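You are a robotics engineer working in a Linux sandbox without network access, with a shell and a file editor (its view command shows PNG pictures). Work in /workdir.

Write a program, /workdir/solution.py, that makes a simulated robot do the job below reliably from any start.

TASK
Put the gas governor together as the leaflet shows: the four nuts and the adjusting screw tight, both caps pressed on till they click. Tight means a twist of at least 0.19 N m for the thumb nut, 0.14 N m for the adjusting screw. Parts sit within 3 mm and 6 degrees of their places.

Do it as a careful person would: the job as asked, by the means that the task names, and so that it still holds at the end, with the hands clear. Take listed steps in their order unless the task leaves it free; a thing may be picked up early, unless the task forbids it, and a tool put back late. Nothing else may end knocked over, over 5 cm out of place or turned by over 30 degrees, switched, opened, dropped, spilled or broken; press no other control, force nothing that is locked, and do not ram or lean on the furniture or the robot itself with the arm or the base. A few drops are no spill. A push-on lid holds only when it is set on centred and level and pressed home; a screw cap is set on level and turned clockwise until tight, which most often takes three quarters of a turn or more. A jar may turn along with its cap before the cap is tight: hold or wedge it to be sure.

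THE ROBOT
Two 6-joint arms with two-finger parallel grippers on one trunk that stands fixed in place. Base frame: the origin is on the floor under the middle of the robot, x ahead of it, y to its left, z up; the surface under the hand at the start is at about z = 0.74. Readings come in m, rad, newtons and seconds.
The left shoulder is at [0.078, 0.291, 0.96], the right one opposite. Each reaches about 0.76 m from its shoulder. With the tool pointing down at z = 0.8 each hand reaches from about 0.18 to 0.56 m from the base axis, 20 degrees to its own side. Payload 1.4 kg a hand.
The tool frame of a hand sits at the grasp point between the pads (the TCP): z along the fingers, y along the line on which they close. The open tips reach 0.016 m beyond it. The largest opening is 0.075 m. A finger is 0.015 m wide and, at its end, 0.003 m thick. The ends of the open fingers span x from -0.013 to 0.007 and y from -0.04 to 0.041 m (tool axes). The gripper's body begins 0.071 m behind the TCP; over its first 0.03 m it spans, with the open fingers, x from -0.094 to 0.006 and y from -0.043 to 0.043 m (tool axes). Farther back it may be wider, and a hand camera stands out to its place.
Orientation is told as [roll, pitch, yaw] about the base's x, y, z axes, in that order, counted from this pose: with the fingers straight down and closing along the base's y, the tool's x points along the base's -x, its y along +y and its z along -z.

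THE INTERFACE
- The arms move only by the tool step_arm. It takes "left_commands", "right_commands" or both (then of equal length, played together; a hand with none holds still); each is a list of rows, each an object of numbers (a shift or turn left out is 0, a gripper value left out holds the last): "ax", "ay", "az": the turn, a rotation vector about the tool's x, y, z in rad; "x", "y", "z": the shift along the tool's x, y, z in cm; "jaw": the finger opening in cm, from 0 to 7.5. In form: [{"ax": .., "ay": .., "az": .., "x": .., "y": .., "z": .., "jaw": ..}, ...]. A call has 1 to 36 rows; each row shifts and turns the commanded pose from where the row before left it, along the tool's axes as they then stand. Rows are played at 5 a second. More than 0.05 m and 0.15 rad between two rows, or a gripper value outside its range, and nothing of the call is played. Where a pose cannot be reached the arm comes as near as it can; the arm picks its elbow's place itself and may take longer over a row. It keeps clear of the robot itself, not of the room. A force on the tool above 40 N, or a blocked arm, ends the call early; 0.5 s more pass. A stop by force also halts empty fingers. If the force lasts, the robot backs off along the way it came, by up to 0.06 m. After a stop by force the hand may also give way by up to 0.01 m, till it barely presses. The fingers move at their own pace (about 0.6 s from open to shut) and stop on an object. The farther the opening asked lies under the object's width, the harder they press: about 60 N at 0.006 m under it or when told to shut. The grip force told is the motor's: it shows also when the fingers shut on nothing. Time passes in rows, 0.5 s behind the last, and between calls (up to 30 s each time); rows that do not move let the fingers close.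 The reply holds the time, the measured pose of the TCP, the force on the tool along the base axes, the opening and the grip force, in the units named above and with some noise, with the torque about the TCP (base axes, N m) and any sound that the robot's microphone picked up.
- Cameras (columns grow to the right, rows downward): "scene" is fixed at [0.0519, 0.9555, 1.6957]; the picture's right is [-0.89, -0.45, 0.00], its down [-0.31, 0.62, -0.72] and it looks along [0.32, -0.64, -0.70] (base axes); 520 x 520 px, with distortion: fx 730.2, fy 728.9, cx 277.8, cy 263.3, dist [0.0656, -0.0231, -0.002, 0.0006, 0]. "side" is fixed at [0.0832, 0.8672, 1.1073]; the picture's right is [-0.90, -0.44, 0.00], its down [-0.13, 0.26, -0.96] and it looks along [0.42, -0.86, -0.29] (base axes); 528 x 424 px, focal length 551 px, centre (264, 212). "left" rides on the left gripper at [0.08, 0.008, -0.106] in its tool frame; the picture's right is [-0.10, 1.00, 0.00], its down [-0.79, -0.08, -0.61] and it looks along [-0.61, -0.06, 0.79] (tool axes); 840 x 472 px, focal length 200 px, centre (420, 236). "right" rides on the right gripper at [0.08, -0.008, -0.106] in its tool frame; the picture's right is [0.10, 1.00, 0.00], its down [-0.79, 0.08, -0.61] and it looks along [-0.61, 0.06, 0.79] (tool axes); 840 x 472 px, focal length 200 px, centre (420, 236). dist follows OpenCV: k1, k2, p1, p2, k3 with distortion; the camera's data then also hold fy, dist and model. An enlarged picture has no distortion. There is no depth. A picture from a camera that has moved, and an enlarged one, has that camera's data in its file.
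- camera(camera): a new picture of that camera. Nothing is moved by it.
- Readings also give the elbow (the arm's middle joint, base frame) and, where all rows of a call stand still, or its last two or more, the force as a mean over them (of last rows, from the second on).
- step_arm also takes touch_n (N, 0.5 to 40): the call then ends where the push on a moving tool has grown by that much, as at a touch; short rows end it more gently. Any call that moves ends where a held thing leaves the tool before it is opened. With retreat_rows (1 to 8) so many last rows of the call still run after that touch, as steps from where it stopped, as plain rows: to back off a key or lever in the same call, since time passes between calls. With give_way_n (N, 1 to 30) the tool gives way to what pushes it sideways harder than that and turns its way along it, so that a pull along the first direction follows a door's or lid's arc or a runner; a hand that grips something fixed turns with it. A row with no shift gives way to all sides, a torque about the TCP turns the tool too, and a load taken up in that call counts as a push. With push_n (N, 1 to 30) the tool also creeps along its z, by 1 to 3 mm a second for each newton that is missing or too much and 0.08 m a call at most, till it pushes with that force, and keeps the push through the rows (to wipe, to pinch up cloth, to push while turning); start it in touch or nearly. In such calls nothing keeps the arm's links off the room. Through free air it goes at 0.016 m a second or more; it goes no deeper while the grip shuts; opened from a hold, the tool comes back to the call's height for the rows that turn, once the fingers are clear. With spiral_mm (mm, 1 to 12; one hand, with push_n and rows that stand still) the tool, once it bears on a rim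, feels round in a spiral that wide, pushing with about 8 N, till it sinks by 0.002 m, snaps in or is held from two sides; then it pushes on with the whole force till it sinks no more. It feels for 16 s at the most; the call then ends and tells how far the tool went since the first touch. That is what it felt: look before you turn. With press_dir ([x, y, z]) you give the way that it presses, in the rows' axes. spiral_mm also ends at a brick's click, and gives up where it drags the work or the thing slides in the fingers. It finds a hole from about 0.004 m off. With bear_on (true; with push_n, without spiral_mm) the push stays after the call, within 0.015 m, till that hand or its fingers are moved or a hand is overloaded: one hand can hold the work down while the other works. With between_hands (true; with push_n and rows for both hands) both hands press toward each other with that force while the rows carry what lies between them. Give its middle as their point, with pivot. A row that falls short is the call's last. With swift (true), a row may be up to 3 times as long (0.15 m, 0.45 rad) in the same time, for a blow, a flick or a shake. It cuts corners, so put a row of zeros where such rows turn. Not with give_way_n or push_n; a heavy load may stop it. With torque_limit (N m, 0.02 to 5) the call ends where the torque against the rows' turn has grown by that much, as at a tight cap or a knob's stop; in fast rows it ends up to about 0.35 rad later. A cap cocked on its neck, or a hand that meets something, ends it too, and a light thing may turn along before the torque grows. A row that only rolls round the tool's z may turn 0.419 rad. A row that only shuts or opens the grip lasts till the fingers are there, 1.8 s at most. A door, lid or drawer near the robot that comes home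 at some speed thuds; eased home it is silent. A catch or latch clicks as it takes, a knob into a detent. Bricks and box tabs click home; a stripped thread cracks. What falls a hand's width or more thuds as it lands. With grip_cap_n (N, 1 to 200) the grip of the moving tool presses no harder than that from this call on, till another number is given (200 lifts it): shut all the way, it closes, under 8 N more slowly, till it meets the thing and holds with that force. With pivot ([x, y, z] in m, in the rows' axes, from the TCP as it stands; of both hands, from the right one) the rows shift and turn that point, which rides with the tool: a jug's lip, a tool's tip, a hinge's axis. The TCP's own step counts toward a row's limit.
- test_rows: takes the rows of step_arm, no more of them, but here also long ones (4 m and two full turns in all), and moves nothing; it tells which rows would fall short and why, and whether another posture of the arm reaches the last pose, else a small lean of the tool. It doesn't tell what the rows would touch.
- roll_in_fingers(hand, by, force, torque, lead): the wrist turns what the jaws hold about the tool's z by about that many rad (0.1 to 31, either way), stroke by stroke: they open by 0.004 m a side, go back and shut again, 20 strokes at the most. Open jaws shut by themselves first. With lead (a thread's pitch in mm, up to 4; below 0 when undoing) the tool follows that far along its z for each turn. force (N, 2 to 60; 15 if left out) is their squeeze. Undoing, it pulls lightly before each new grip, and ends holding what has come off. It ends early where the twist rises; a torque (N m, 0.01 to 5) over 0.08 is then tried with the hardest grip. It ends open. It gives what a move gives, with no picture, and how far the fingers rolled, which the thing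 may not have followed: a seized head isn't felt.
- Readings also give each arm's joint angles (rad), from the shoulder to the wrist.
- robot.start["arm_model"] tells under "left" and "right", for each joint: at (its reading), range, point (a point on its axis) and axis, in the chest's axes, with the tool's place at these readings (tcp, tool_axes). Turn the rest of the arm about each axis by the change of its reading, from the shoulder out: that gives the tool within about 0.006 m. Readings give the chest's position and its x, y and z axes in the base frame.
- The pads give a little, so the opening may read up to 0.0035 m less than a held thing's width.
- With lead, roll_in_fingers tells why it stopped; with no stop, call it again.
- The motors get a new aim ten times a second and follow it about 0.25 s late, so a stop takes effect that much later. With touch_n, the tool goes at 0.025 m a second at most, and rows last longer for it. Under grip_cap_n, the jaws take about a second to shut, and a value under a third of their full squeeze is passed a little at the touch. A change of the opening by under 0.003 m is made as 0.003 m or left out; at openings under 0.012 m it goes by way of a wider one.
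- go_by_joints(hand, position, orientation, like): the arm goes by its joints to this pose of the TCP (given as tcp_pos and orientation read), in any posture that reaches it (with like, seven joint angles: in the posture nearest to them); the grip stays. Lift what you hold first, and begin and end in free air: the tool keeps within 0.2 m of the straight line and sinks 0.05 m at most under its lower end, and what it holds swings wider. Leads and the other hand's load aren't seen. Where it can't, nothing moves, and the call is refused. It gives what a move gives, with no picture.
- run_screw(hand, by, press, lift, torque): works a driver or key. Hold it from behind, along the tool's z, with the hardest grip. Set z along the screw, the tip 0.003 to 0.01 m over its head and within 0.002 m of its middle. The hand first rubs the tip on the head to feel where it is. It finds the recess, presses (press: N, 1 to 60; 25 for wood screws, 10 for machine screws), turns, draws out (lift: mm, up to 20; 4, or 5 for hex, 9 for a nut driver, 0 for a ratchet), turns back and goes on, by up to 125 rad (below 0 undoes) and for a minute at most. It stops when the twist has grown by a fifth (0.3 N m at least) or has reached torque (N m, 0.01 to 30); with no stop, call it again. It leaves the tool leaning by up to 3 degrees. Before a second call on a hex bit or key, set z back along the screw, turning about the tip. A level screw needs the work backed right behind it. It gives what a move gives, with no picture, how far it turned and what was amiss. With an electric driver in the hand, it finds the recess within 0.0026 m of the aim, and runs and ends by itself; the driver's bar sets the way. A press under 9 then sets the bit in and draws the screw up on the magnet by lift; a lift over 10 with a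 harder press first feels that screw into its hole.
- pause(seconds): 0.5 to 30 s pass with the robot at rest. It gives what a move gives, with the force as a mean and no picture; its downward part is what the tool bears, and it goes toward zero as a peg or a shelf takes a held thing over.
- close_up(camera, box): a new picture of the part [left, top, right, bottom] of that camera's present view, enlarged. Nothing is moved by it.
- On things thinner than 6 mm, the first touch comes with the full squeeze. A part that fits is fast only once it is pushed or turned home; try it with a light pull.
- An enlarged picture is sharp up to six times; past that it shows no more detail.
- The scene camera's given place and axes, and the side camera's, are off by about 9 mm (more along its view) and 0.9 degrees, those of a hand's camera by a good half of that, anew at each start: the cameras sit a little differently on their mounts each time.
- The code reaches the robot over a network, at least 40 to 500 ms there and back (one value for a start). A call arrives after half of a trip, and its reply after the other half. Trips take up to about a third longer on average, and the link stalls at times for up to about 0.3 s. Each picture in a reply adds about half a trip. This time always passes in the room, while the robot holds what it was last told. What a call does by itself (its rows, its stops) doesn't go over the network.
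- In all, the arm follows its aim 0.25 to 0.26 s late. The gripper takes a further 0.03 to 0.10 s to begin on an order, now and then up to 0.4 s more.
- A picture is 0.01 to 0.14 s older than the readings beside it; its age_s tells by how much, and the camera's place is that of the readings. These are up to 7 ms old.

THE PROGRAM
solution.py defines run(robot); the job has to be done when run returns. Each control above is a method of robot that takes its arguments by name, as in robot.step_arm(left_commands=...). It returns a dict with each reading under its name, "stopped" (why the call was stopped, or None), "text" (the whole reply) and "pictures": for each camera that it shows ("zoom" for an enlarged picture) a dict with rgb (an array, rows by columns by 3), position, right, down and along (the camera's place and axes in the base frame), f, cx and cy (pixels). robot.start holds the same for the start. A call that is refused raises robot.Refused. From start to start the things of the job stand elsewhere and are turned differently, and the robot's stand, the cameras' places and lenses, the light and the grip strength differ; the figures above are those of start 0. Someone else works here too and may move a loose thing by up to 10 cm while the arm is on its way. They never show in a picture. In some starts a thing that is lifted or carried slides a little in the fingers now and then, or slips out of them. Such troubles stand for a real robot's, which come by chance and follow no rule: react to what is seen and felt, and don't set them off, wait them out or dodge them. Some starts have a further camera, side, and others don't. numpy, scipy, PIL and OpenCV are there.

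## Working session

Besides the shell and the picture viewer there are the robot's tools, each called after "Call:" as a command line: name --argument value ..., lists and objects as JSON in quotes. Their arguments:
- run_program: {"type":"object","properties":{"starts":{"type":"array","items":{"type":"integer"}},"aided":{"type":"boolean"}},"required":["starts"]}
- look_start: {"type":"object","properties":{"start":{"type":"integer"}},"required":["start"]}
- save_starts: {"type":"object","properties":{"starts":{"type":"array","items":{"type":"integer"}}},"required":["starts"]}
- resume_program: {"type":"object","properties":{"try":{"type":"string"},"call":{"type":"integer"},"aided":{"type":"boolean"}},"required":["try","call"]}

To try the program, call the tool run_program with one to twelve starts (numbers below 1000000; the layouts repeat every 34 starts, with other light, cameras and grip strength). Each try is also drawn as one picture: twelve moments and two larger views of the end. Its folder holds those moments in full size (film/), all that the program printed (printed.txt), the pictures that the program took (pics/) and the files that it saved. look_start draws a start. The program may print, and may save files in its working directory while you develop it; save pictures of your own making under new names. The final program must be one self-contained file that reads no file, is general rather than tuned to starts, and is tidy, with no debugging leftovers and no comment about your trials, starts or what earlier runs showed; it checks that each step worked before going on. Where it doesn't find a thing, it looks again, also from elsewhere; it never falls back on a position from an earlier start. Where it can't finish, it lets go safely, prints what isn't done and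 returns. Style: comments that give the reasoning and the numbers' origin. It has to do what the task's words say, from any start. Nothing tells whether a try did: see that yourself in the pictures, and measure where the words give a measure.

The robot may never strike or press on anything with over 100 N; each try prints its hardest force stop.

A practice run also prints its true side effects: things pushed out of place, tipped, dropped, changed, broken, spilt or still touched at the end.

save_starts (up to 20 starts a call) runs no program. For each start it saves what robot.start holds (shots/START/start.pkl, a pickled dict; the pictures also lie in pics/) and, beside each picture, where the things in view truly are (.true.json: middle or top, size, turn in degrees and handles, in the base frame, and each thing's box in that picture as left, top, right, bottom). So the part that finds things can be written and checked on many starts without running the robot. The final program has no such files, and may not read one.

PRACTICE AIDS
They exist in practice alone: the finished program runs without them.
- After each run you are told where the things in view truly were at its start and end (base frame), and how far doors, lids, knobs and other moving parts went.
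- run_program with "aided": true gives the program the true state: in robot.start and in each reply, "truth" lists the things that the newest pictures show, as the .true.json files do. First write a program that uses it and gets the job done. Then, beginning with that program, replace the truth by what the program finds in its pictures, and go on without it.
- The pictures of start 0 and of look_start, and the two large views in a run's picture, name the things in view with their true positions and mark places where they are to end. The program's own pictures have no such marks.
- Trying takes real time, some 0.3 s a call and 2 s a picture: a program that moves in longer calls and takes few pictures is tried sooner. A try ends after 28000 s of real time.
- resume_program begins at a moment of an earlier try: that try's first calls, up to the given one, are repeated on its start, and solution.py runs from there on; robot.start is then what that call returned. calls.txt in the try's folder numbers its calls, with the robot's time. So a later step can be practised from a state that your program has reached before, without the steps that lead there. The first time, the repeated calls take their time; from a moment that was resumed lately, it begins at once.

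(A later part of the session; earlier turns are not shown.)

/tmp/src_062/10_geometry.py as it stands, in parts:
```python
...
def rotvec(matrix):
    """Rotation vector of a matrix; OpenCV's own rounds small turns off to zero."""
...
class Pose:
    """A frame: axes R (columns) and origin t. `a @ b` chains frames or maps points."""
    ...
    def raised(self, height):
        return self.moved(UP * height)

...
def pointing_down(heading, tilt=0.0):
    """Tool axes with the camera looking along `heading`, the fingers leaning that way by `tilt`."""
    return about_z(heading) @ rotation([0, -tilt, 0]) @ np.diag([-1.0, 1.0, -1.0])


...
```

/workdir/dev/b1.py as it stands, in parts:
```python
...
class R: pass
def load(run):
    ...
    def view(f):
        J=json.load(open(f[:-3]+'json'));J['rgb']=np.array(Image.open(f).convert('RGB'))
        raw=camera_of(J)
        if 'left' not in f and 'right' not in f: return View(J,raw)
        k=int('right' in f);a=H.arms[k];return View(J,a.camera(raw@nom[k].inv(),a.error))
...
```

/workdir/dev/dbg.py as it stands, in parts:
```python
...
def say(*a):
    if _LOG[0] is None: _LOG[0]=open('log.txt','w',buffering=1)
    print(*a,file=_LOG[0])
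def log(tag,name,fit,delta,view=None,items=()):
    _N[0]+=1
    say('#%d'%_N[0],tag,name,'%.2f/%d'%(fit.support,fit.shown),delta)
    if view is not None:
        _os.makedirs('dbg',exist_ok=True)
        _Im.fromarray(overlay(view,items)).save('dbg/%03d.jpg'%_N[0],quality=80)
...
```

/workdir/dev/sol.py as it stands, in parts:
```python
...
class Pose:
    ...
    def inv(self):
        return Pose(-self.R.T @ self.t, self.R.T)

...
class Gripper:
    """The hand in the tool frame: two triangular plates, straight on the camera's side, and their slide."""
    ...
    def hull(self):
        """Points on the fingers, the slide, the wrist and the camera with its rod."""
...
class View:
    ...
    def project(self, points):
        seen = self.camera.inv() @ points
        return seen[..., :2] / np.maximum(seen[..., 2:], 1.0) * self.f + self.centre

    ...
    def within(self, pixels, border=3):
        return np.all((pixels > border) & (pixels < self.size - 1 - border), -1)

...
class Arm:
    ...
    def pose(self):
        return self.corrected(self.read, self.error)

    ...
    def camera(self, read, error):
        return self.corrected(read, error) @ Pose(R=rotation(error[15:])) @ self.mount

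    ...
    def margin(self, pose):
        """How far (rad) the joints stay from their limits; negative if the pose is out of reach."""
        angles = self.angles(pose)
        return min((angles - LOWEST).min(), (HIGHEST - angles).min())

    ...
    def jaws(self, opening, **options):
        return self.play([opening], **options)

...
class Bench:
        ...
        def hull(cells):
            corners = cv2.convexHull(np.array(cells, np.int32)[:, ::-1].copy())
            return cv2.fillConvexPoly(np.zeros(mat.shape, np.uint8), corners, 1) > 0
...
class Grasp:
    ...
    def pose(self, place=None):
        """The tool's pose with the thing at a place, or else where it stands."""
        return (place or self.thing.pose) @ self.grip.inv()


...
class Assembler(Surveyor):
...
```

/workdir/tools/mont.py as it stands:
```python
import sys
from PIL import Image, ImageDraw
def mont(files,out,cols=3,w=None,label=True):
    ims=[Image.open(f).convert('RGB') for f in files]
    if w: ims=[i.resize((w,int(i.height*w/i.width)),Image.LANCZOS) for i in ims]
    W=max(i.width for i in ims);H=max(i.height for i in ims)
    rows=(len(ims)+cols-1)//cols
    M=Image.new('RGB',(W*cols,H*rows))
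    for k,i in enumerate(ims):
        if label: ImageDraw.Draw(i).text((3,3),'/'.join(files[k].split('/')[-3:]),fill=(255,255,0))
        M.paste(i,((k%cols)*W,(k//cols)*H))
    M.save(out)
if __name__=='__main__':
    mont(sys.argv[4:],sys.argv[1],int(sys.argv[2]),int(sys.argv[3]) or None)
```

View /workdir/view/a.jpg

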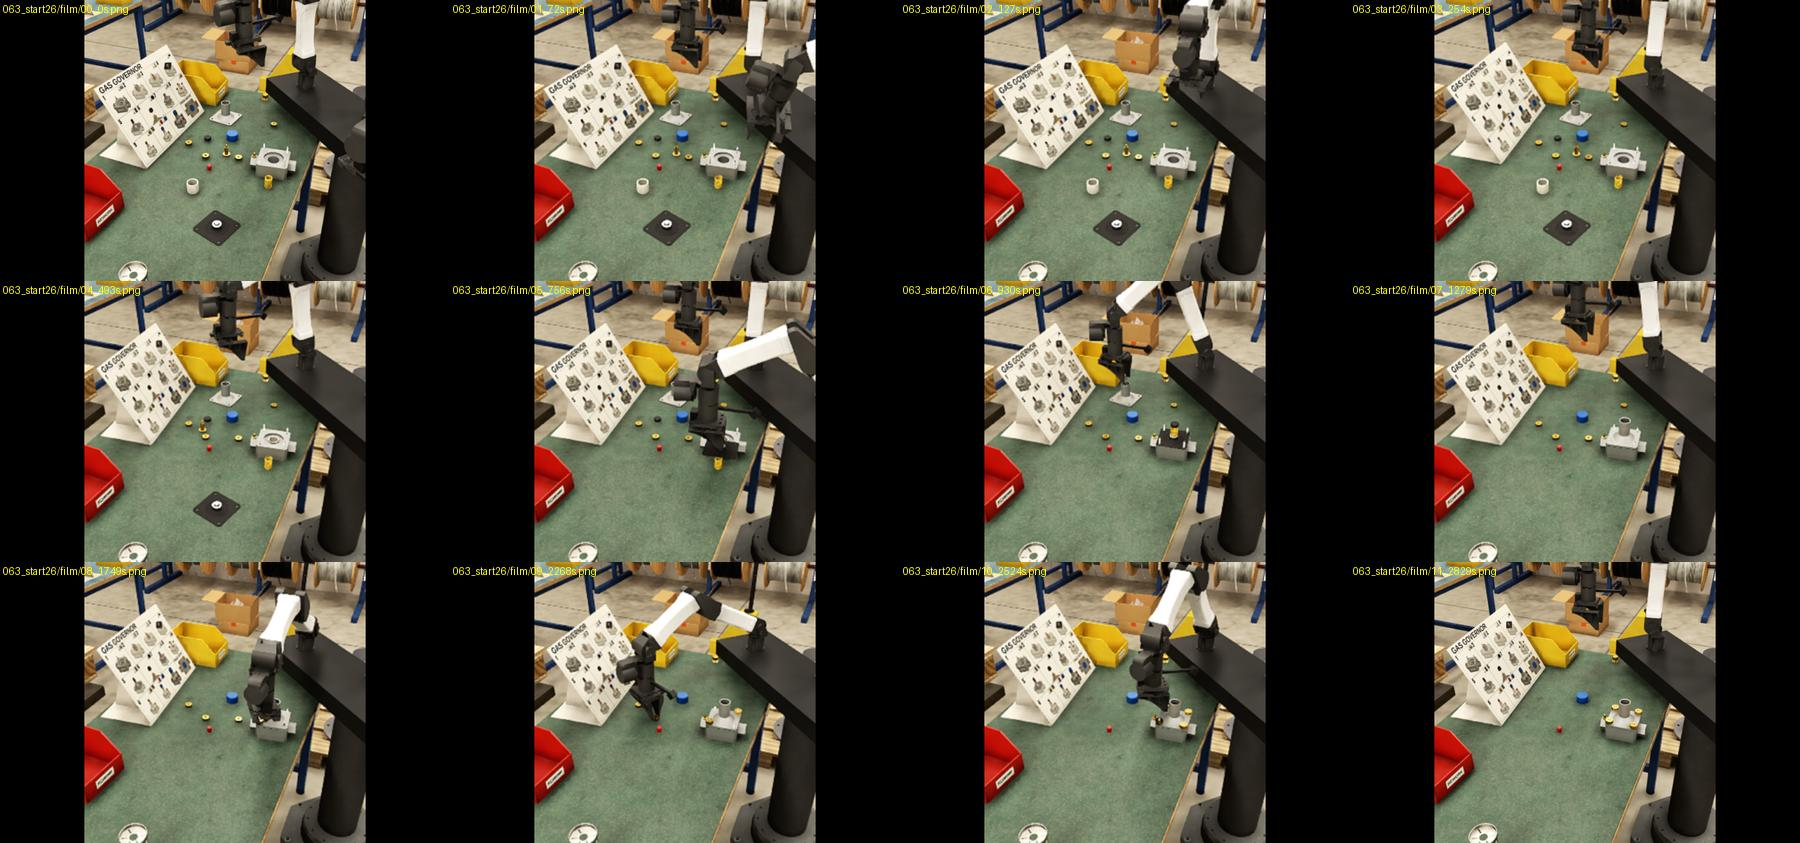

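```bash
cd /workdir; awk '/quarters/{f=1} f' runs/063_start26/log.txt | sed -n 1,48p | cut -c1-140; cat > dev/b3.py <<'EOF'
from b1 import *
for s in (20,21,24,26,28,30):
    run='/workdir/runs/063_start%d'%s;H,view=load(run)
    F=[f for f in sorted(glob.glob(run+'/pics/*.png'),key=lambda f:int(f.split('/')[-1].split('_')[0])) if 'left' in f or 'right' in f][0:50]
    V=[view(f) for f in F]
    Y=np.arange(350,450,2.);out=[]
    for side in (1,-1):
        S=np.zeros(len(Y))
        for v in V:
            if abs(v.camera.t[1]-side*400)>330: continue
            g=np.minimum(np.linalg.norm(np.dstack([cv2.Sobel(np.log(v.smooth),-1,1,0),cv2.Sobel(np.log(v.smooth),-1,0,1)]),axis=2),.5)
            P=np.stack(np.broadcast_arrays(np.r_[np.linspace(60,160,20),np.full(12,160)][None],side*Y[:,None],np.r_[np.full(20,858),np.linspace(798,858,12)][None]),-1)
            px=v.project(P);ok=v.within(px)&((v.camera.inv()@P)[...,2]>30)&(px[...,1]<260)
            S+=((cv2.remap(g,px.astype('f4'),None,cv2.INTER_LINEAR)-.15)*ok).sum(1)
        out.append((Y[S.argmax()],round(S.max())))
    print(s,np.array(out).tolist())
EOF
cd dev; python3 b3.py
```

```text
quarters [10.16  9.02 12.35  9.55]
#16 examine cover 0.79/426 [ 366.01 -384.12  740.39    0.89    0.45    0.79]
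#17 examine diaphragm 0.67/352 [613.01 168.04 742.65   0.61   0.35   0.67]
#18 examine spring 0.64/136 [405.83  62.95 740.55   0.41   0.46   0.64]
#19 examine test point cap 0.16/44 [341.40  50.31 739.90   0.07   0.16   0.17]
#20 examine spring 0.61/136 [406.94  62.25 739.78   0.32   0.60   0.61]
#21 examine filter ring 0.82/169 [626.96  -9.13 740.50   0.17   0.24   0.82]
#22 examine test point cap 0.73/85 [545.54 -88.65 739.96   0.56   0.14   0.73]
#23 examine thumb nut 0.68/156 [ 433.79 -101.17  739.45    0.25    0.31    0.68]
#24 examine valve spindle 0.66/178 [ 461.65 -142.14  741.29    0.46    0.41    0.66]
#25 examine thumb nut 0.69/156 [ 540.03 -152.51  740.84    0.34    0.31    0.69]
#26 examine dust cap 0.80/162 [ 402.40 -232.85  739.00    0.30    0.17    0.80]
#27 examine thumb nut 0.54/153 [ 219.18 -252.55  740.45    0.07    0.35    0.54]
#28 examine thumb nut 0.68/156 [ 570.43 -256.34  741.19    0.34    0.32    0.68]
#29 examine spring button 0.75/131 [ 497.35 -259.71  740.20    0.32    0.45    0.75]
#30 examine dust cap 0.13/162 [ 477.41 -564.75  735.59    0.23    0.13    0.14]
surveyed 199.3 [('body', [347.0, -12.0]), ('filter ring', [627.0, -9.0]), ('valve spindle', [462.0, -142.0]), ('diaphragm', [613.0, 168.0]),
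#31 examine thumb nut 0.09/157 [651.45 445.82 740.42   0.05   0.08   0.09]
#32 examine filter ring 0.84/169 [627.09  -8.77 740.27   0.18   0.25   0.84]
#33 examine spring 0.18/136 [ 421.87 -524.96  738.60    0.02    0.17    0.18]
surveyed 266.8 [('body', [347.0, -12.0]), ('filter ring', [627.0, -9.0]), ('valve spindle', [462.0, -142.0]), ('diaphragm', [613.0, 168.0]),
#34 examine filter ring 0.83/169 [627.50  -9.96 740.32   0.19   0.39   0.83]
surveyed 322.8 [('body', [347.0, -12.0]), ('filter ring', [627.0, -9.0]), ('valve spindle', [462.0, -142.0]), ('diaphragm', [613.0, 168.0]),
STEP filter ring 322.8
shift filter ring [626.96  -9.13] [ 365.00 -155.00] 0 0 right 43
#35 observe filter ring 0.63/168 [-0.58 -0.98 -0.00  0.00]
#36 observe filter ring 0.60/158 [-0.02 -0.01  0.07  0.00]
t339 r lower p [619.14 -14.38 772.47] F [-3.00 -1.30  1.30] w48.0 g0 
t342 r shut p [619.39 -14.01 773.71] F [ 0.80  0.40 -0.10] w35.0 g28 
#37 inspect filter ring 0.50/128 [ 0.52 -0.60 -0.73 -0.39  0.38  0.36]
#38 inspect filter ring 0.53/130 [ 0.68 -0.19 -0.85 -0.02  0.32  0.02]
t355 r lower p [ 358.42 -156.18  770.37] F [ 0.90  0.50 -0.70] w35.0 g28 stopped in row 10 (right hand): the force on the tool change
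t356 r lower p [ 358.96 -156.05  770.36] F [ 0.90  0.20 -0.60] w35.0 g28 stopped in row 3 (right hand): the force on the tool changed
#39 observe filter ring 0.60/158 [ 0.98  0.37 -3.23 -0.00]
#40 observe filter ring 0.88/167 [ 3.59  1.38  2.01 -0.00]
#41 observe filter ring 0.87/167 [-0.30  0.30 -0.05 -0.00]
t371 r lower p [ 370.36 -149.88  773.30] F [-0.40 -1.20  0.50] w48.2 g0 
t373 r shut p [ 370.25 -151.41  773.07] F [-0.60 -0.10 -0.60] w35.0 g28 
#42 inspect filter ring 0.81/145 [-0.34 -0.29 -0.65  0.20  0.38  0.00]
#43 inspect filter ring 0.75/145 [ 0.15 -0.01  0.16  0.05 -1.49 -0.01]
#44 observe body 0.79/425 [0.70 1.12 1.32 0.09]
#45 inspect filter ring 0.79/144 [-0.03 -0.04  0.05  0.08  0.01  0.00]
#46 observe body 0.78/369 [-1.20  0.55  0.09 -0.00]
#47 observe body 0.77/367 [-0.06  0.62  0.29  0.04]
  sink [ 0.14  0.32 23.41] [-1.00 -1.20  0.60] 
  sink [-0.80 -1.19 19.63] [ 1.40  2.20 -0.30] 
  sink [ 0.21  0.30 18.39] [-1.40 -1.90  0.00] 
  sink [ 0.50  0.26 17.54] [-0.30 -0.60  0.70] 
20 [[438.0, 9.0], [432.0, 1.0]]
21 [[436.0, 10.0], [448.0, 3.0]]
24 [[448.0, 0.0], [438.0, 3.0]]
26 [[368.0, 3.0], [446.0, 16.0]]
28 [[448.0, 2.0], [432.0, 6.0]]
30 [[438.0, 13.0], [444.0, 2.0]]
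```

```bash
cd /workdir; python3 - <<'EOF'
import json,glob
for s in (0,5,12):
    T=json.load(open(glob.glob(f'/workdir/shots/{s}/pics/*scene*.true.json')[0]));T=T if isinstance(T,list) else T.get('things',T)
    for t in T:
        if not any(k in t['name'] for k in ('nut','cap','spring','ring','governor','spindle','diaph','screw')): print(s,t)
EOF
cat runs/063_start26/printed.txt | head -20; ls runs/063_start26/pics | sort -n | grep png | sed -n 30,75p | tr '\n' ' '; sed -n '108,175p' runs/063_start26/calls.txt | grep -v pause | tr '\n' ';'
```

```text
099_right.png 102_right.png 106_right.png 109_right.png 113_zoom.png 119_zoom.png 122_zoom.png 123_zoom.png 127_zoom.png 132_zoom.png 133_zoom.png 136_zoom.png 137_zoom.png 141_zoom.png 144_zoom.png 147_zoom.png 152_zoom.png 153_zoom.png 156_zoom.png 160_right.png 163_right.png 166_right.png 170_right.png 173_right.png 177_right.png 183_left.png 186_left.png 189_left.png 193_left.png 196_left.png 199_left.png 202_zoom.png 207_zoom.png 210_zoom.png 214_right.png 217_right.png 220_right.png 223_right.png 227_right.png 230_right.png 234_left.png 237_left.png 241_left.png 244_left.png 248_left.png 251_left.png 108 170.9 s close_up;109 171.6 s close_up;110 173.6 s step_arm;112 174.8 s close_up;113 175.5 s close_up;114 177.5 s step_arm;116 178.8 s close_up;117 181.6 s step_arm;119 182.8 s close_up;120 186.6 s step_arm;122 187.8 s close_up;123 191.6 s step_arm;124 192.8 s step_arm;126 194.1 s close_up;127 194.8 s close_up;128 198.2 s step_arm;130 199.4 s close_up;131 202.3 s step_arm;133 203.6 s camera;134 205.6 s step_arm;136 206.8 s camera;137 209.0 s step_arm;139 210.2 s camera;140 212.2 s step_arm;142 213.3 s camera;143 215.8 s step_arm;145 217.1 s camera;146 219.6 s step_arm;147 220.4 s step_arm;149 221.6 s camera;150 223.9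 s step_arm;151 224.7 s step_arm;152 225.8 s step_arm;154 227.1 s camera;155 229.2 s step_arm;157 230.4 s camera;158 232.5 s step_arm;160 233.7 s camera;161 236.0 s step_arm;163 237.2 s camera;164 239.7 s step_arm;166 241.0 s camera;167 243.4 s step_arm;169 244.7 s camera;170 247.6 s step_arm;172 248.9 s close_up;173 254.1 s step_arm;174 257.9 s step_arm;
```

Call:
save_starts --starts '[24,26,30]'

```text
shots/24: start.pkl, pics/000_scene.true.json, pics/000_right.true.json, pics/000_left.true.json, pics/000_side.true.json
shots/26: start.pkl, pics/000_scene.true.json, pics/000_right.true.json, pics/000_left.true.json, pics/000_side.true.json
shots/30: start.pkl, pics/000_scene.true.json, pics/000_right.true.json, pics/000_left.true.json, pics/000_side.true.json
```

```bash
cd /workdir; python3 - <<'EOF'
import json,glob
for s in (26,):
    T=json.load(open(glob.glob(f'/workdir/shots/{s}/pics/*scene*.true.json')[0]));T=T if isinstance(T,list) else T.get('things',T)
    for t in T: print({k:v for k,v in t.items() if k not in('box',)})
EOF
cd runs/063_start26/pics; python3 ../../../tools/mont.py /workdir/view/a.jpg 3 600 095_right.png 102_right.png 106_right.png 109_right.png 163_right.png 170_right.png 173_right.png 177_right.png 156_zoom.png
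```

```text
{'name': 'governor body', 'centre': [0.349, -0.011, 0.775], 'size': [0.148, 0.1, 0.07], 'yaw': -37.0, 'tilt': 0, 'foot_top_z': [0.74, 0.81]}
{'name': 'filter ring', 'centre': [0.626, -0.013, 0.756], 'size': [0.036, 0.036, 0.033], 'yaw': -155.0, 'tilt': 0, 'foot_top_z': [0.74, 0.773]}
{'name': 'valve spindle', 'centre': [0.46, -0.145, 0.762], 'size': [0.027, 0.027, 0.044], 'yaw': 118.0, 'tilt': 0, 'foot_top_z': [0.74, 0.784]}
{'name': 'diaphragm', 'centre': [0.615, 0.162, 0.75], 'size': [0.099, 0.099, 0.02], 'yaw': 28.0, 'tilt': 0, 'foot_top_z': [0.74, 0.759]}
{'name': 'spring', 'centre': [0.405, 0.063, 0.759], 'size': [0.024, 0.024, 0.038], 'yaw': -76.0, 'tilt': 0, 'foot_top_z': [0.74, 0.778]}
{'name': 'spring button', 'centre': [0.488, -0.259, 0.747], 'size': [0.026, 0.026, 0.015], 'yaw': 92.0, 'tilt': 0, 'foot_top_z': [0.74, 0.755]}
{'name': 'governor cover', 'centre': [0.366, -0.382, 0.775], 'size': [0.1, 0.1, 0.071], 'yaw': -53.0, 'tilt': 0, 'foot_top_z': [0.74, 0.811]}
{'name': 'thumb nut', 'centre': [0.218, -0.25, 0.746], 'size': [0.024, 0.024, 0.013], 'yaw': -11.0, 'tilt': 0, 'foot_top_z': [0.74, 0.753]}
{'name': 'thumb nut', 'centre': [0.533, -0.157, 0.746], 'size': [0.024, 0.024, 0.013], 'yaw': 61.0, 'tilt': 0, 'foot_top_z': [0.74, 0.753]}
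{'name': 'thumb nut', 'centre': [0.561, -0.257, 0.746], 'size': [0.024, 0.024, 0.013], 'yaw': 102.0, 'tilt': 0, 'foot_top_z': [0.74, 0.753]}
{'name': 'thumb nut', 'centre': [0.433, -0.103, 0.746], 'size': [0.024, 0.024, 0.013], 'yaw': -19.0, 'tilt': 0, 'foot_top_z': [0.74, 0.753]}
{'name': 'adjusting screw', 'centre': [0.147, -0.462, 0.752], 'size': [0.028, 0.028, 0.025], 'yaw': -103.0, 'tilt': 0, 'foot_top_z': [0.74, 0.765]}
{'name': 'dust cap', 'centre': [0.402, -0.231, 0.753], 'size': [0.043, 0.043, 0.027], 'yaw': -41.0, 'tilt': 0, 'foot_top_z': [0.74, 0.767]}
{'name': 'test point cap', 'centre': [0.543, -0.092, 0.749], 'size': [0.015, 0.015, 0.018], 'yaw': -132.0, 'tilt': 0, 'foot_top_z': [0.74, 0.758]}
{'name': 'governor leaflet', 'centre': [0.648, -0.386, 0.873], 'size': [0.42, 0.193, 0.265], 'yaw': -136.0, 'tilt': 0, 'foot_top_z': [0.74, 1.005]}
{'name': 'parts bin', 'centre': [0.396, -0.622, 0.8], 'size': [0.15, 0.22, 0.12], 'yaw': -133.0, 'tilt': 0, 'foot_top_z': [0.74, 0.86]}
```

View /workdir/view/a.jpg

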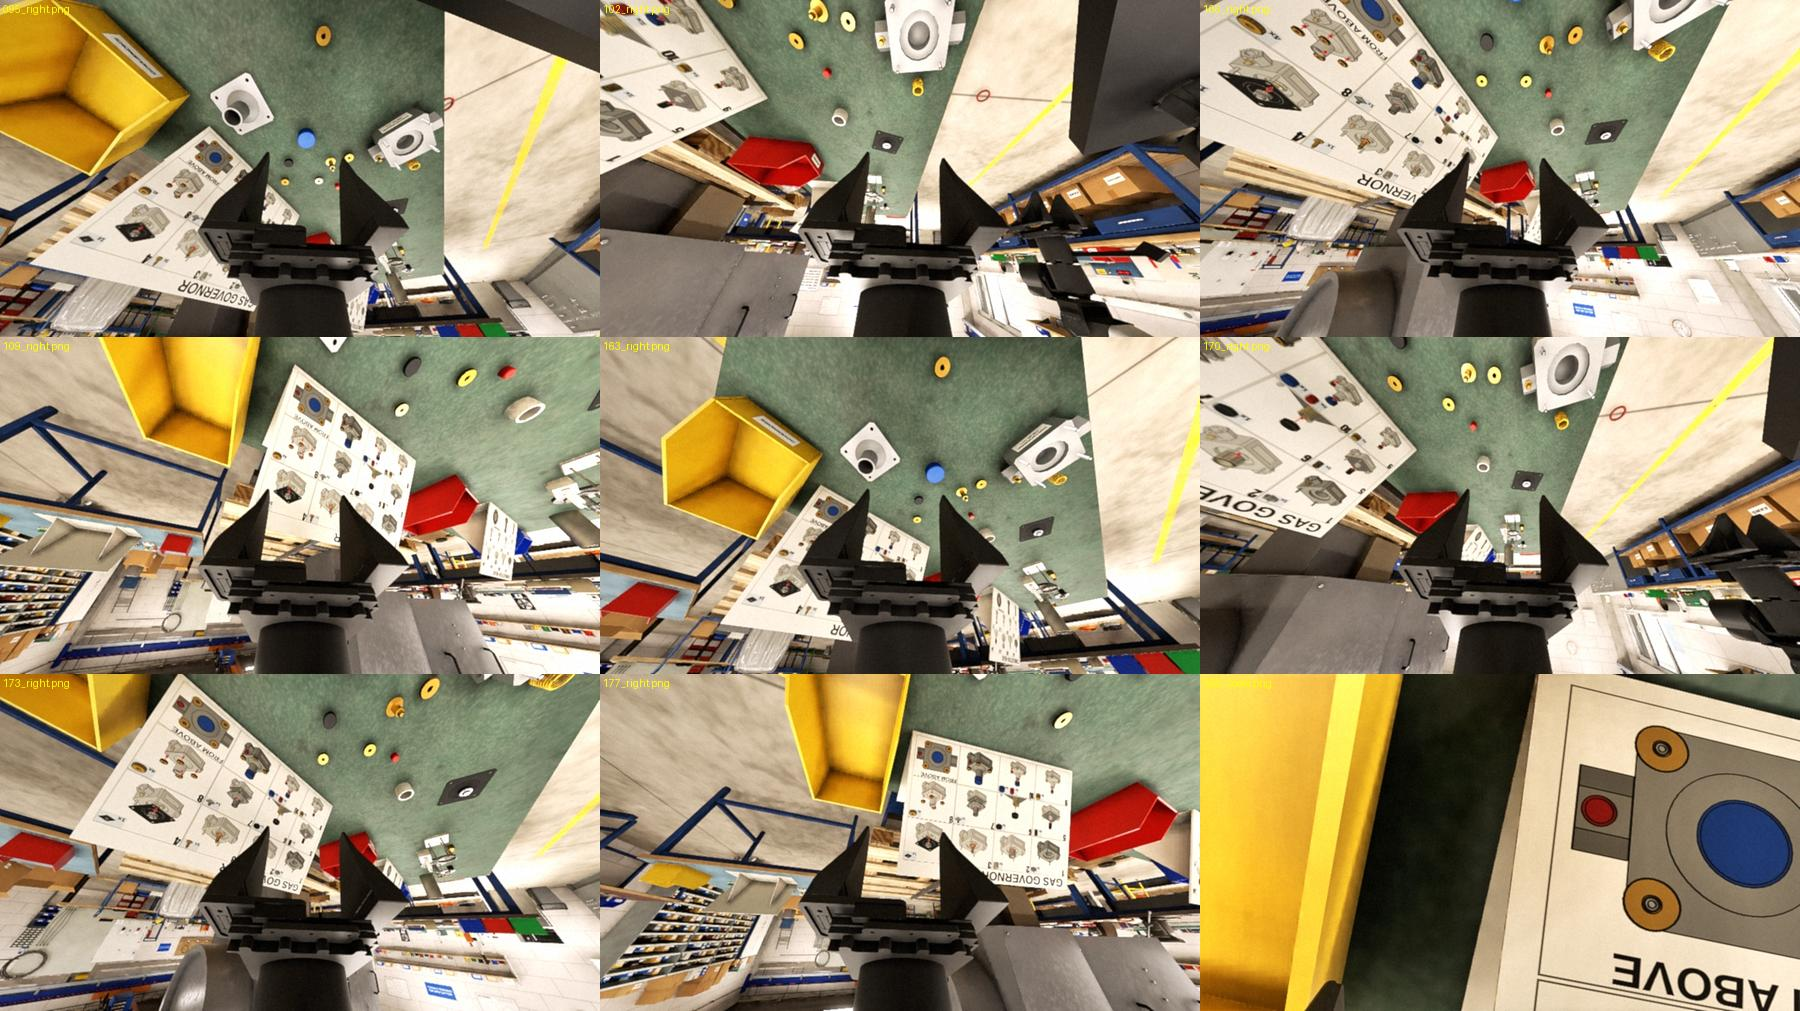

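```bash
cd /workdir; cat src/10_geometry.py | sed -n 1,110p; cat > dev/e20.py <<'EOF'
def off_beam(P):
    d=np.c_[P[:,0],abs(P[:,1]),P[:,2]]-[160,440,858]
    return (np.linalg.norm(np.maximum(d,0),axis=1)+np.minimum(d.max(1),0)).min()
def ask(arm,pose,opening=36):
    rows=[];last=arm.read
    for p in (pose.raised(200),pose.raised(100),pose):
        c,last=last.inv()@p,p
        rows.append(dict(zip(('x','y','z','ax','ay','az'),map(float,[*c.t/10,*rotvec(c.R)]))))
    rows[0]['jaw']=opening/10
    try: return arm.link.robot.test_rows(**{arm.name+'_commands':rows})['text'].replace('\n',' | ')[:330]
    except Exception as e: return repr(e)[:200]
def run(robot):
    H=Assembler(robot);a=H.arms[1];a.jaws(36);hull=Gripper(36).hull()
    def T(tag,p):
        P=p@hull
        say(tag,'margin %.2f beam %.0f column %.0f'%(a.margin(p),off_beam(P),np.linalg.norm(P[:,:2]-a.base,axis=1).min()),ask(a,p))
    for x in (290,280,270,260,250): T(('front',x),Pose([x,-150,760],pointing_down(0)))
    for x in (230,220,210,200): T(('side',x),Pose([x,-150,760],pointing_down(1.57)))
    for x in (200,190,180,170,160): T(('back',x),Pose([x,-150,762],pointing_down(0,-.5)))
    for y in (-510,-500,-490,-480): T(('end',y),Pose([130,y,760],pointing_down(0)))
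    for h in (-70,-90,-110):
        for t in (0,-12,-22,-30): T(('screw',h,t),Pose([147,-462,768],pointing_down(math.radians(h),math.radians(t))))
    for x in (260,240,220,200): T(('column',x),Pose([x,-300,880],pointing_down(0)))
EOF
python3 dev/build.py dev/dbg.py dev/e20.py
```

```text
"""Puts the gas governor together as its leaflet shows.

The arms' readings are some degrees off and the fits leave under a millimetre, so everything is done by
sight: outlines of the parts are fitted to the pictures of the hands' cameras. The program

1. finds the body, and calibrates both arms by looking at it from several sides;
2. maps the bench and finds the other parts;
3. moves the body, if need be, to where the hands can turn all four nuts;
4. fetches each part in turn, measures it in the fingers and the governor under it, sets it in, and checks it
   by sight, height, twist or click.

A part that was moved, has slipped or has toppled is looked for and taken again.
"""
import math
from contextlib import contextmanager

import cv2
import numpy as np
from scipy import ndimage
from scipy.optimize import least_squares

# Lengths are in mm and angles in rad throughout; the robot's m and cm are converted in Arm.
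TABLE = 740.0  # height of the bench, from the task
UP = np.array([0.0, 0.0, 1.0])


class Trouble(Exception):
    """A step did not work out."""


# ---------------------------------------------------------------- rigid motions

def rotation(vector):
    return cv2.Rodrigues(np.asarray(vector, float))[0]


def rotvec(matrix):
    """Rotation vector of a matrix; OpenCV's own rounds small turns off to zero."""
    axis = 0.5 * np.array([matrix[2, 1] - matrix[1, 2], matrix[0, 2] - matrix[2, 0], matrix[1, 0] - matrix[0, 1]])
    sine, cosine = np.linalg.norm(axis), 0.5 * (np.trace(matrix) - 1)
    if cosine < -0.9:
        return cv2.Rodrigues(np.ascontiguousarray(matrix))[0].ravel()
    return axis * (math.atan2(sine, cosine) / sine if sine > 1e-9 else 1.0)


def about_z(angle):
    return rotation([0, 0, angle])


def unit(v):
    v = np.asarray(v, float)
    return v / (np.linalg.norm(v, axis=-1, keepdims=True) + 1e-12)


def wrap(angle, period=2 * math.pi):
    return (angle + period / 2) % period - period / 2


def orthonormal(matrix):
    u, _, v = np.linalg.svd(np.array(matrix, float))
    return u @ v


class Pose:
    """A frame: axes R (columns) and origin t. `a @ b` chains frames or maps points."""

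    def __init__(self, t=(0, 0, 0), R=None):
        self.t = np.array(t, float)
        self.R = np.eye(3) if R is None else np.array(R, float)

    def __matmul__(self, other):
        if isinstance(other, Pose):
            return Pose(self.R @ other.t + self.t, self.R @ other.R)
        return np.asarray(other, float) @ self.R.T + self.t

    def inv(self):
        return Pose(-self.R.T @ self.t, self.R.T)

    def moved(self, shift):
        return Pose(self.t + shift, self.R)

    def raised(self, height):
        return self.moved(UP * height)

    @property
    def yaw(self):
        return math.atan2(self.R[1, 0] - self.R[0, 1], self.R[0, 0] + self.R[1, 1])

    @property
    def azimuth(self):
        """The way that its z leans."""
        return math.atan2(self.R[1, 2], self.R[0, 2])

    @property
    def lean(self):
        return math.acos(np.clip(self.R[2, 2], -1, 1))


def standing(xy, yaw=0.0):
    return Pose([xy[0], xy[1], TABLE], about_z(yaw))


def pointing_down(heading, tilt=0.0):
    """Tool axes with the camera looking along `heading`, the fingers leaning that way by `tilt`."""
    return about_z(heading) @ rotation([0, -tilt, 0]) @ np.diag([-1.0, 1.0, -1.0])


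def heading_of(tool):
    return math.atan2(-tool.R[0, 1], tool.R[1, 1])
```

Call:
run_program --starts '[26]'

```text
start 26: the program ran to its end; ended at 5 s after 35 calls; force stops 0; side effects: none; picture: runs/065_start26/film.png
truly, at the start (base frame, m): governor body middle [0.349, -0.011, 0.775], turned -37.0 degrees; filter ring middle [0.626, -0.013, 0.756], turned -155.0 degrees; valve spindle middle [0.46, -0.145, 0.762], turned 118.0 degrees; diaphragm middle [0.615, 0.162, 0.75], turned 28.0 degrees; spring middle [0.405, 0.063, 0.759], turned -76.0 degrees; spring button middle [0.488, -0.259, 0.747], turned 92.0 degrees; governor cover middle [0.366, -0.382, 0.775], turned -53.0 degrees; thumb nut middle [0.218, -0.25, 0.746], turned -11.0 degrees; thumb nut middle [0.533, -0.157, 0.746], turned 61.0 degrees; thumb nut middle [0.561, -0.257, 0.746], turned 102.0 degrees; thumb nut middle [0.433, -0.103, 0.746], turned -19.0 degrees; adjusting screw middle [0.147, -0.462, 0.752], turned -103.0 degrees; dust cap middle [0.402, -0.231, 0.753], turned -41.0 degrees; test point cap middle [0.543, -0.092, 0.749], turned -132.0 degrees; governor leaflet middle [0.648, -0.386, 0.873], turned -136.0 degrees; parts bin middle [0.396, -0.622, 0.8], turned -133.0 degrees
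truly, at the end (base frame, m): governor body middle [0.349, -0.011, 0.775], turned -37.0 degrees; filter ring middle [0.626, -0.013, 0.756], turned -155.0 degrees; valve spindle middle [0.46, -0.145, 0.762], turned 118.0 degrees; diaphragm middle [0.615, 0.162, 0.75], turned 28.0 degrees; spring middle [0.405, 0.063, 0.759], turned -76.0 degrees; spring button middle [0.488, -0.259, 0.747], turned 92.0 degrees; governor cover middle [0.366, -0.382, 0.775], turned -53.0 degrees; thumb nut middle [0.218, -0.25, 0.746], turned -11.0 degrees; thumb nut middle [0.533, -0.157, 0.746], turned 61.0 degrees; thumb nut middle [0.561, -0.257, 0.746], turned 102.0 degrees; thumb nut middle [0.433, -0.103, 0.746], turned -19.0 degrees; adjusting screw middle [0.147, -0.462, 0.752], turned -103.0 degrees; dust cap middle [0.402, -0.231, 0.753], turned -41.0 degrees; test point cap middle [0.543, -0.092, 0.749], turned -132.0 degrees; governor leaflet middle [0.648, -0.386, 0.873], turned -136.0 degrees; parts bin middle [0.396, -0.622, 0.8], turned -133.0 degrees
```

```bash
cd /workdir; cut -c1-330 runs/065_start26/log.txt
```

```text
('front', 290) margin 0.89 beam 25 column 173 every row is in reach
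('front', 280) margin 0.85 beam 18 column 166 every row is in reach
('front', 270) margin 0.81 beam 12 column 160 every row is in reach
('front', 260) margin 0.77 beam 3 column 154 every row is in reach
('front', 250) margin 0.73 beam 2 column 148 every row is in reach
('side', 230) margin 0.64 beam 22 column 150 every row is in reach
('side', 220) margin 0.62 beam 12 column 140 every row is in reach
('side', 210) margin 0.59 beam 2 column 131 every row is in reach
('side', 200) margin 0.56 beam -8 column 121 right hand would fall short: row 3 (row 3: the arm would meet the robot's body; short by 0.061 m and 0.0 rad; no clear posture reaches the last pose from here; it does with the tool turned by [-0.192, 0.192, 0.0] rad about the base axes)
('back', 200) margin 0.74 beam 25 column 158 every row is in reach
('back', 190) margin 0.77 beam 17 column 152 every row is in reach
('back', 180) margin 0.79 beam 7 column 147 every row is in reach
('back', 170) margin 0.82 beam -3 column 141 right hand would fall short: row 2, 3 (row 2: the arm would meet the robot's body; short by 0.012 m and 0.0 rad; another posture of the arm reaches the last pose)
('back', 160) margin 0.80 beam -13 column 137 right hand would fall short: row 2, 3 (row 2: the arm would meet the robot's body; short by 0.017 m and 0.0 rad; another posture of the arm reaches the last pose)
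('end', -510) margin 0.53 beam 22 column 173 every row is in reach
('end', -500) margin 0.53 beam 12 column 164 every row is in reach
('end', -490) margin 0.49 beam 2 column 155 every row is in reach
('end', -480) margin 0.46 beam -8 column 146 every row is in reach
('screw', -70, 0) margin 0.49 beam -1 column 73 every row is in reach
('screw', -70, -12) margin 0.48 beam 7 column 99 every row is in reach
('screw', -70, -22) margin 0.47 beam 5 column 123 every row is in reach
('screw', -70, -30) margin 0.46 beam 3 column 144 right hand would fall short: row 1 (row 1: joint 4 at its end (1 is at the shoulder); short by 0.137 m and 0.733 rad; another posture of the arm reaches the last pose)
('screw', -90, 0) margin 0.43 beam -1 column 81 every row is in reach
('screw', -90, -12) margin 0.38 beam 13 column 100 every row is in reach
('screw', -90, -22) margin 0.35 beam 10 column 120 every row is in reach
('screw', -90, -30) margin 0.33 beam 9 column 138 right hand would fall short: row 1 (row 1: joint 4 at its end (1 is at the shoulder); short by 0.104 m and 0.698 rad; another posture of the arm reaches the last pose)
('screw', -110, 0) margin 0.37 beam -2 column 112 every row is in reach
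('screw', -110, -12) margin 0.28 beam 6 column 118 every row is in reach
('screw', -110, -22) margin 0.23 beam 4 column 128 every row is in reach
('screw', -110, -30) margin 0.19 beam 3 column 139 right hand would fall short: row 1 (row 1: joint 4 at its end (1 is at the shoulder); short by 0.017 m and 0.14 rad; another posture of the arm reaches the last pose)
('column', 260) margin 0.63 beam 94 column 91 right hand would fall short: row 1 (row 1: joint 4 at its end (1 is at the shoulder); short by 0.055 m and 0.0 rad; another posture of the arm reaches the last pose)
('column', 240) margin 0.62 beam 74 column 72 right hand would fall short: row 1 (row 1: joint 4 at its end (1 is at the shoulder); short by 0.063 m and 0.0 rad; another posture of the arm reaches the last pose)
('column', 220) margin 0.61 beam 54 column 52 right hand would fall short: row 1, 2 (row 1: joint 4 at its end (1 is at the shoulder); short by 0.073 m and 0.0 rad; no clear posture reaches the last pose from here; it does with the tool turned by [-0.262, 0.0, 0.0] rad about the base axes)
('column', 200) margin 0.59 beam 35 column 32 right hand would fall short: row 1, 2, 3 (row 1: joint 4 at its end (1 is at the shoulder); short by 0.086 m and 0.0 rad; no clear posture reaches the last pose from here; it does with the tool turned by [-0.192, 0.192, 0.0] rad about the base axes)
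```

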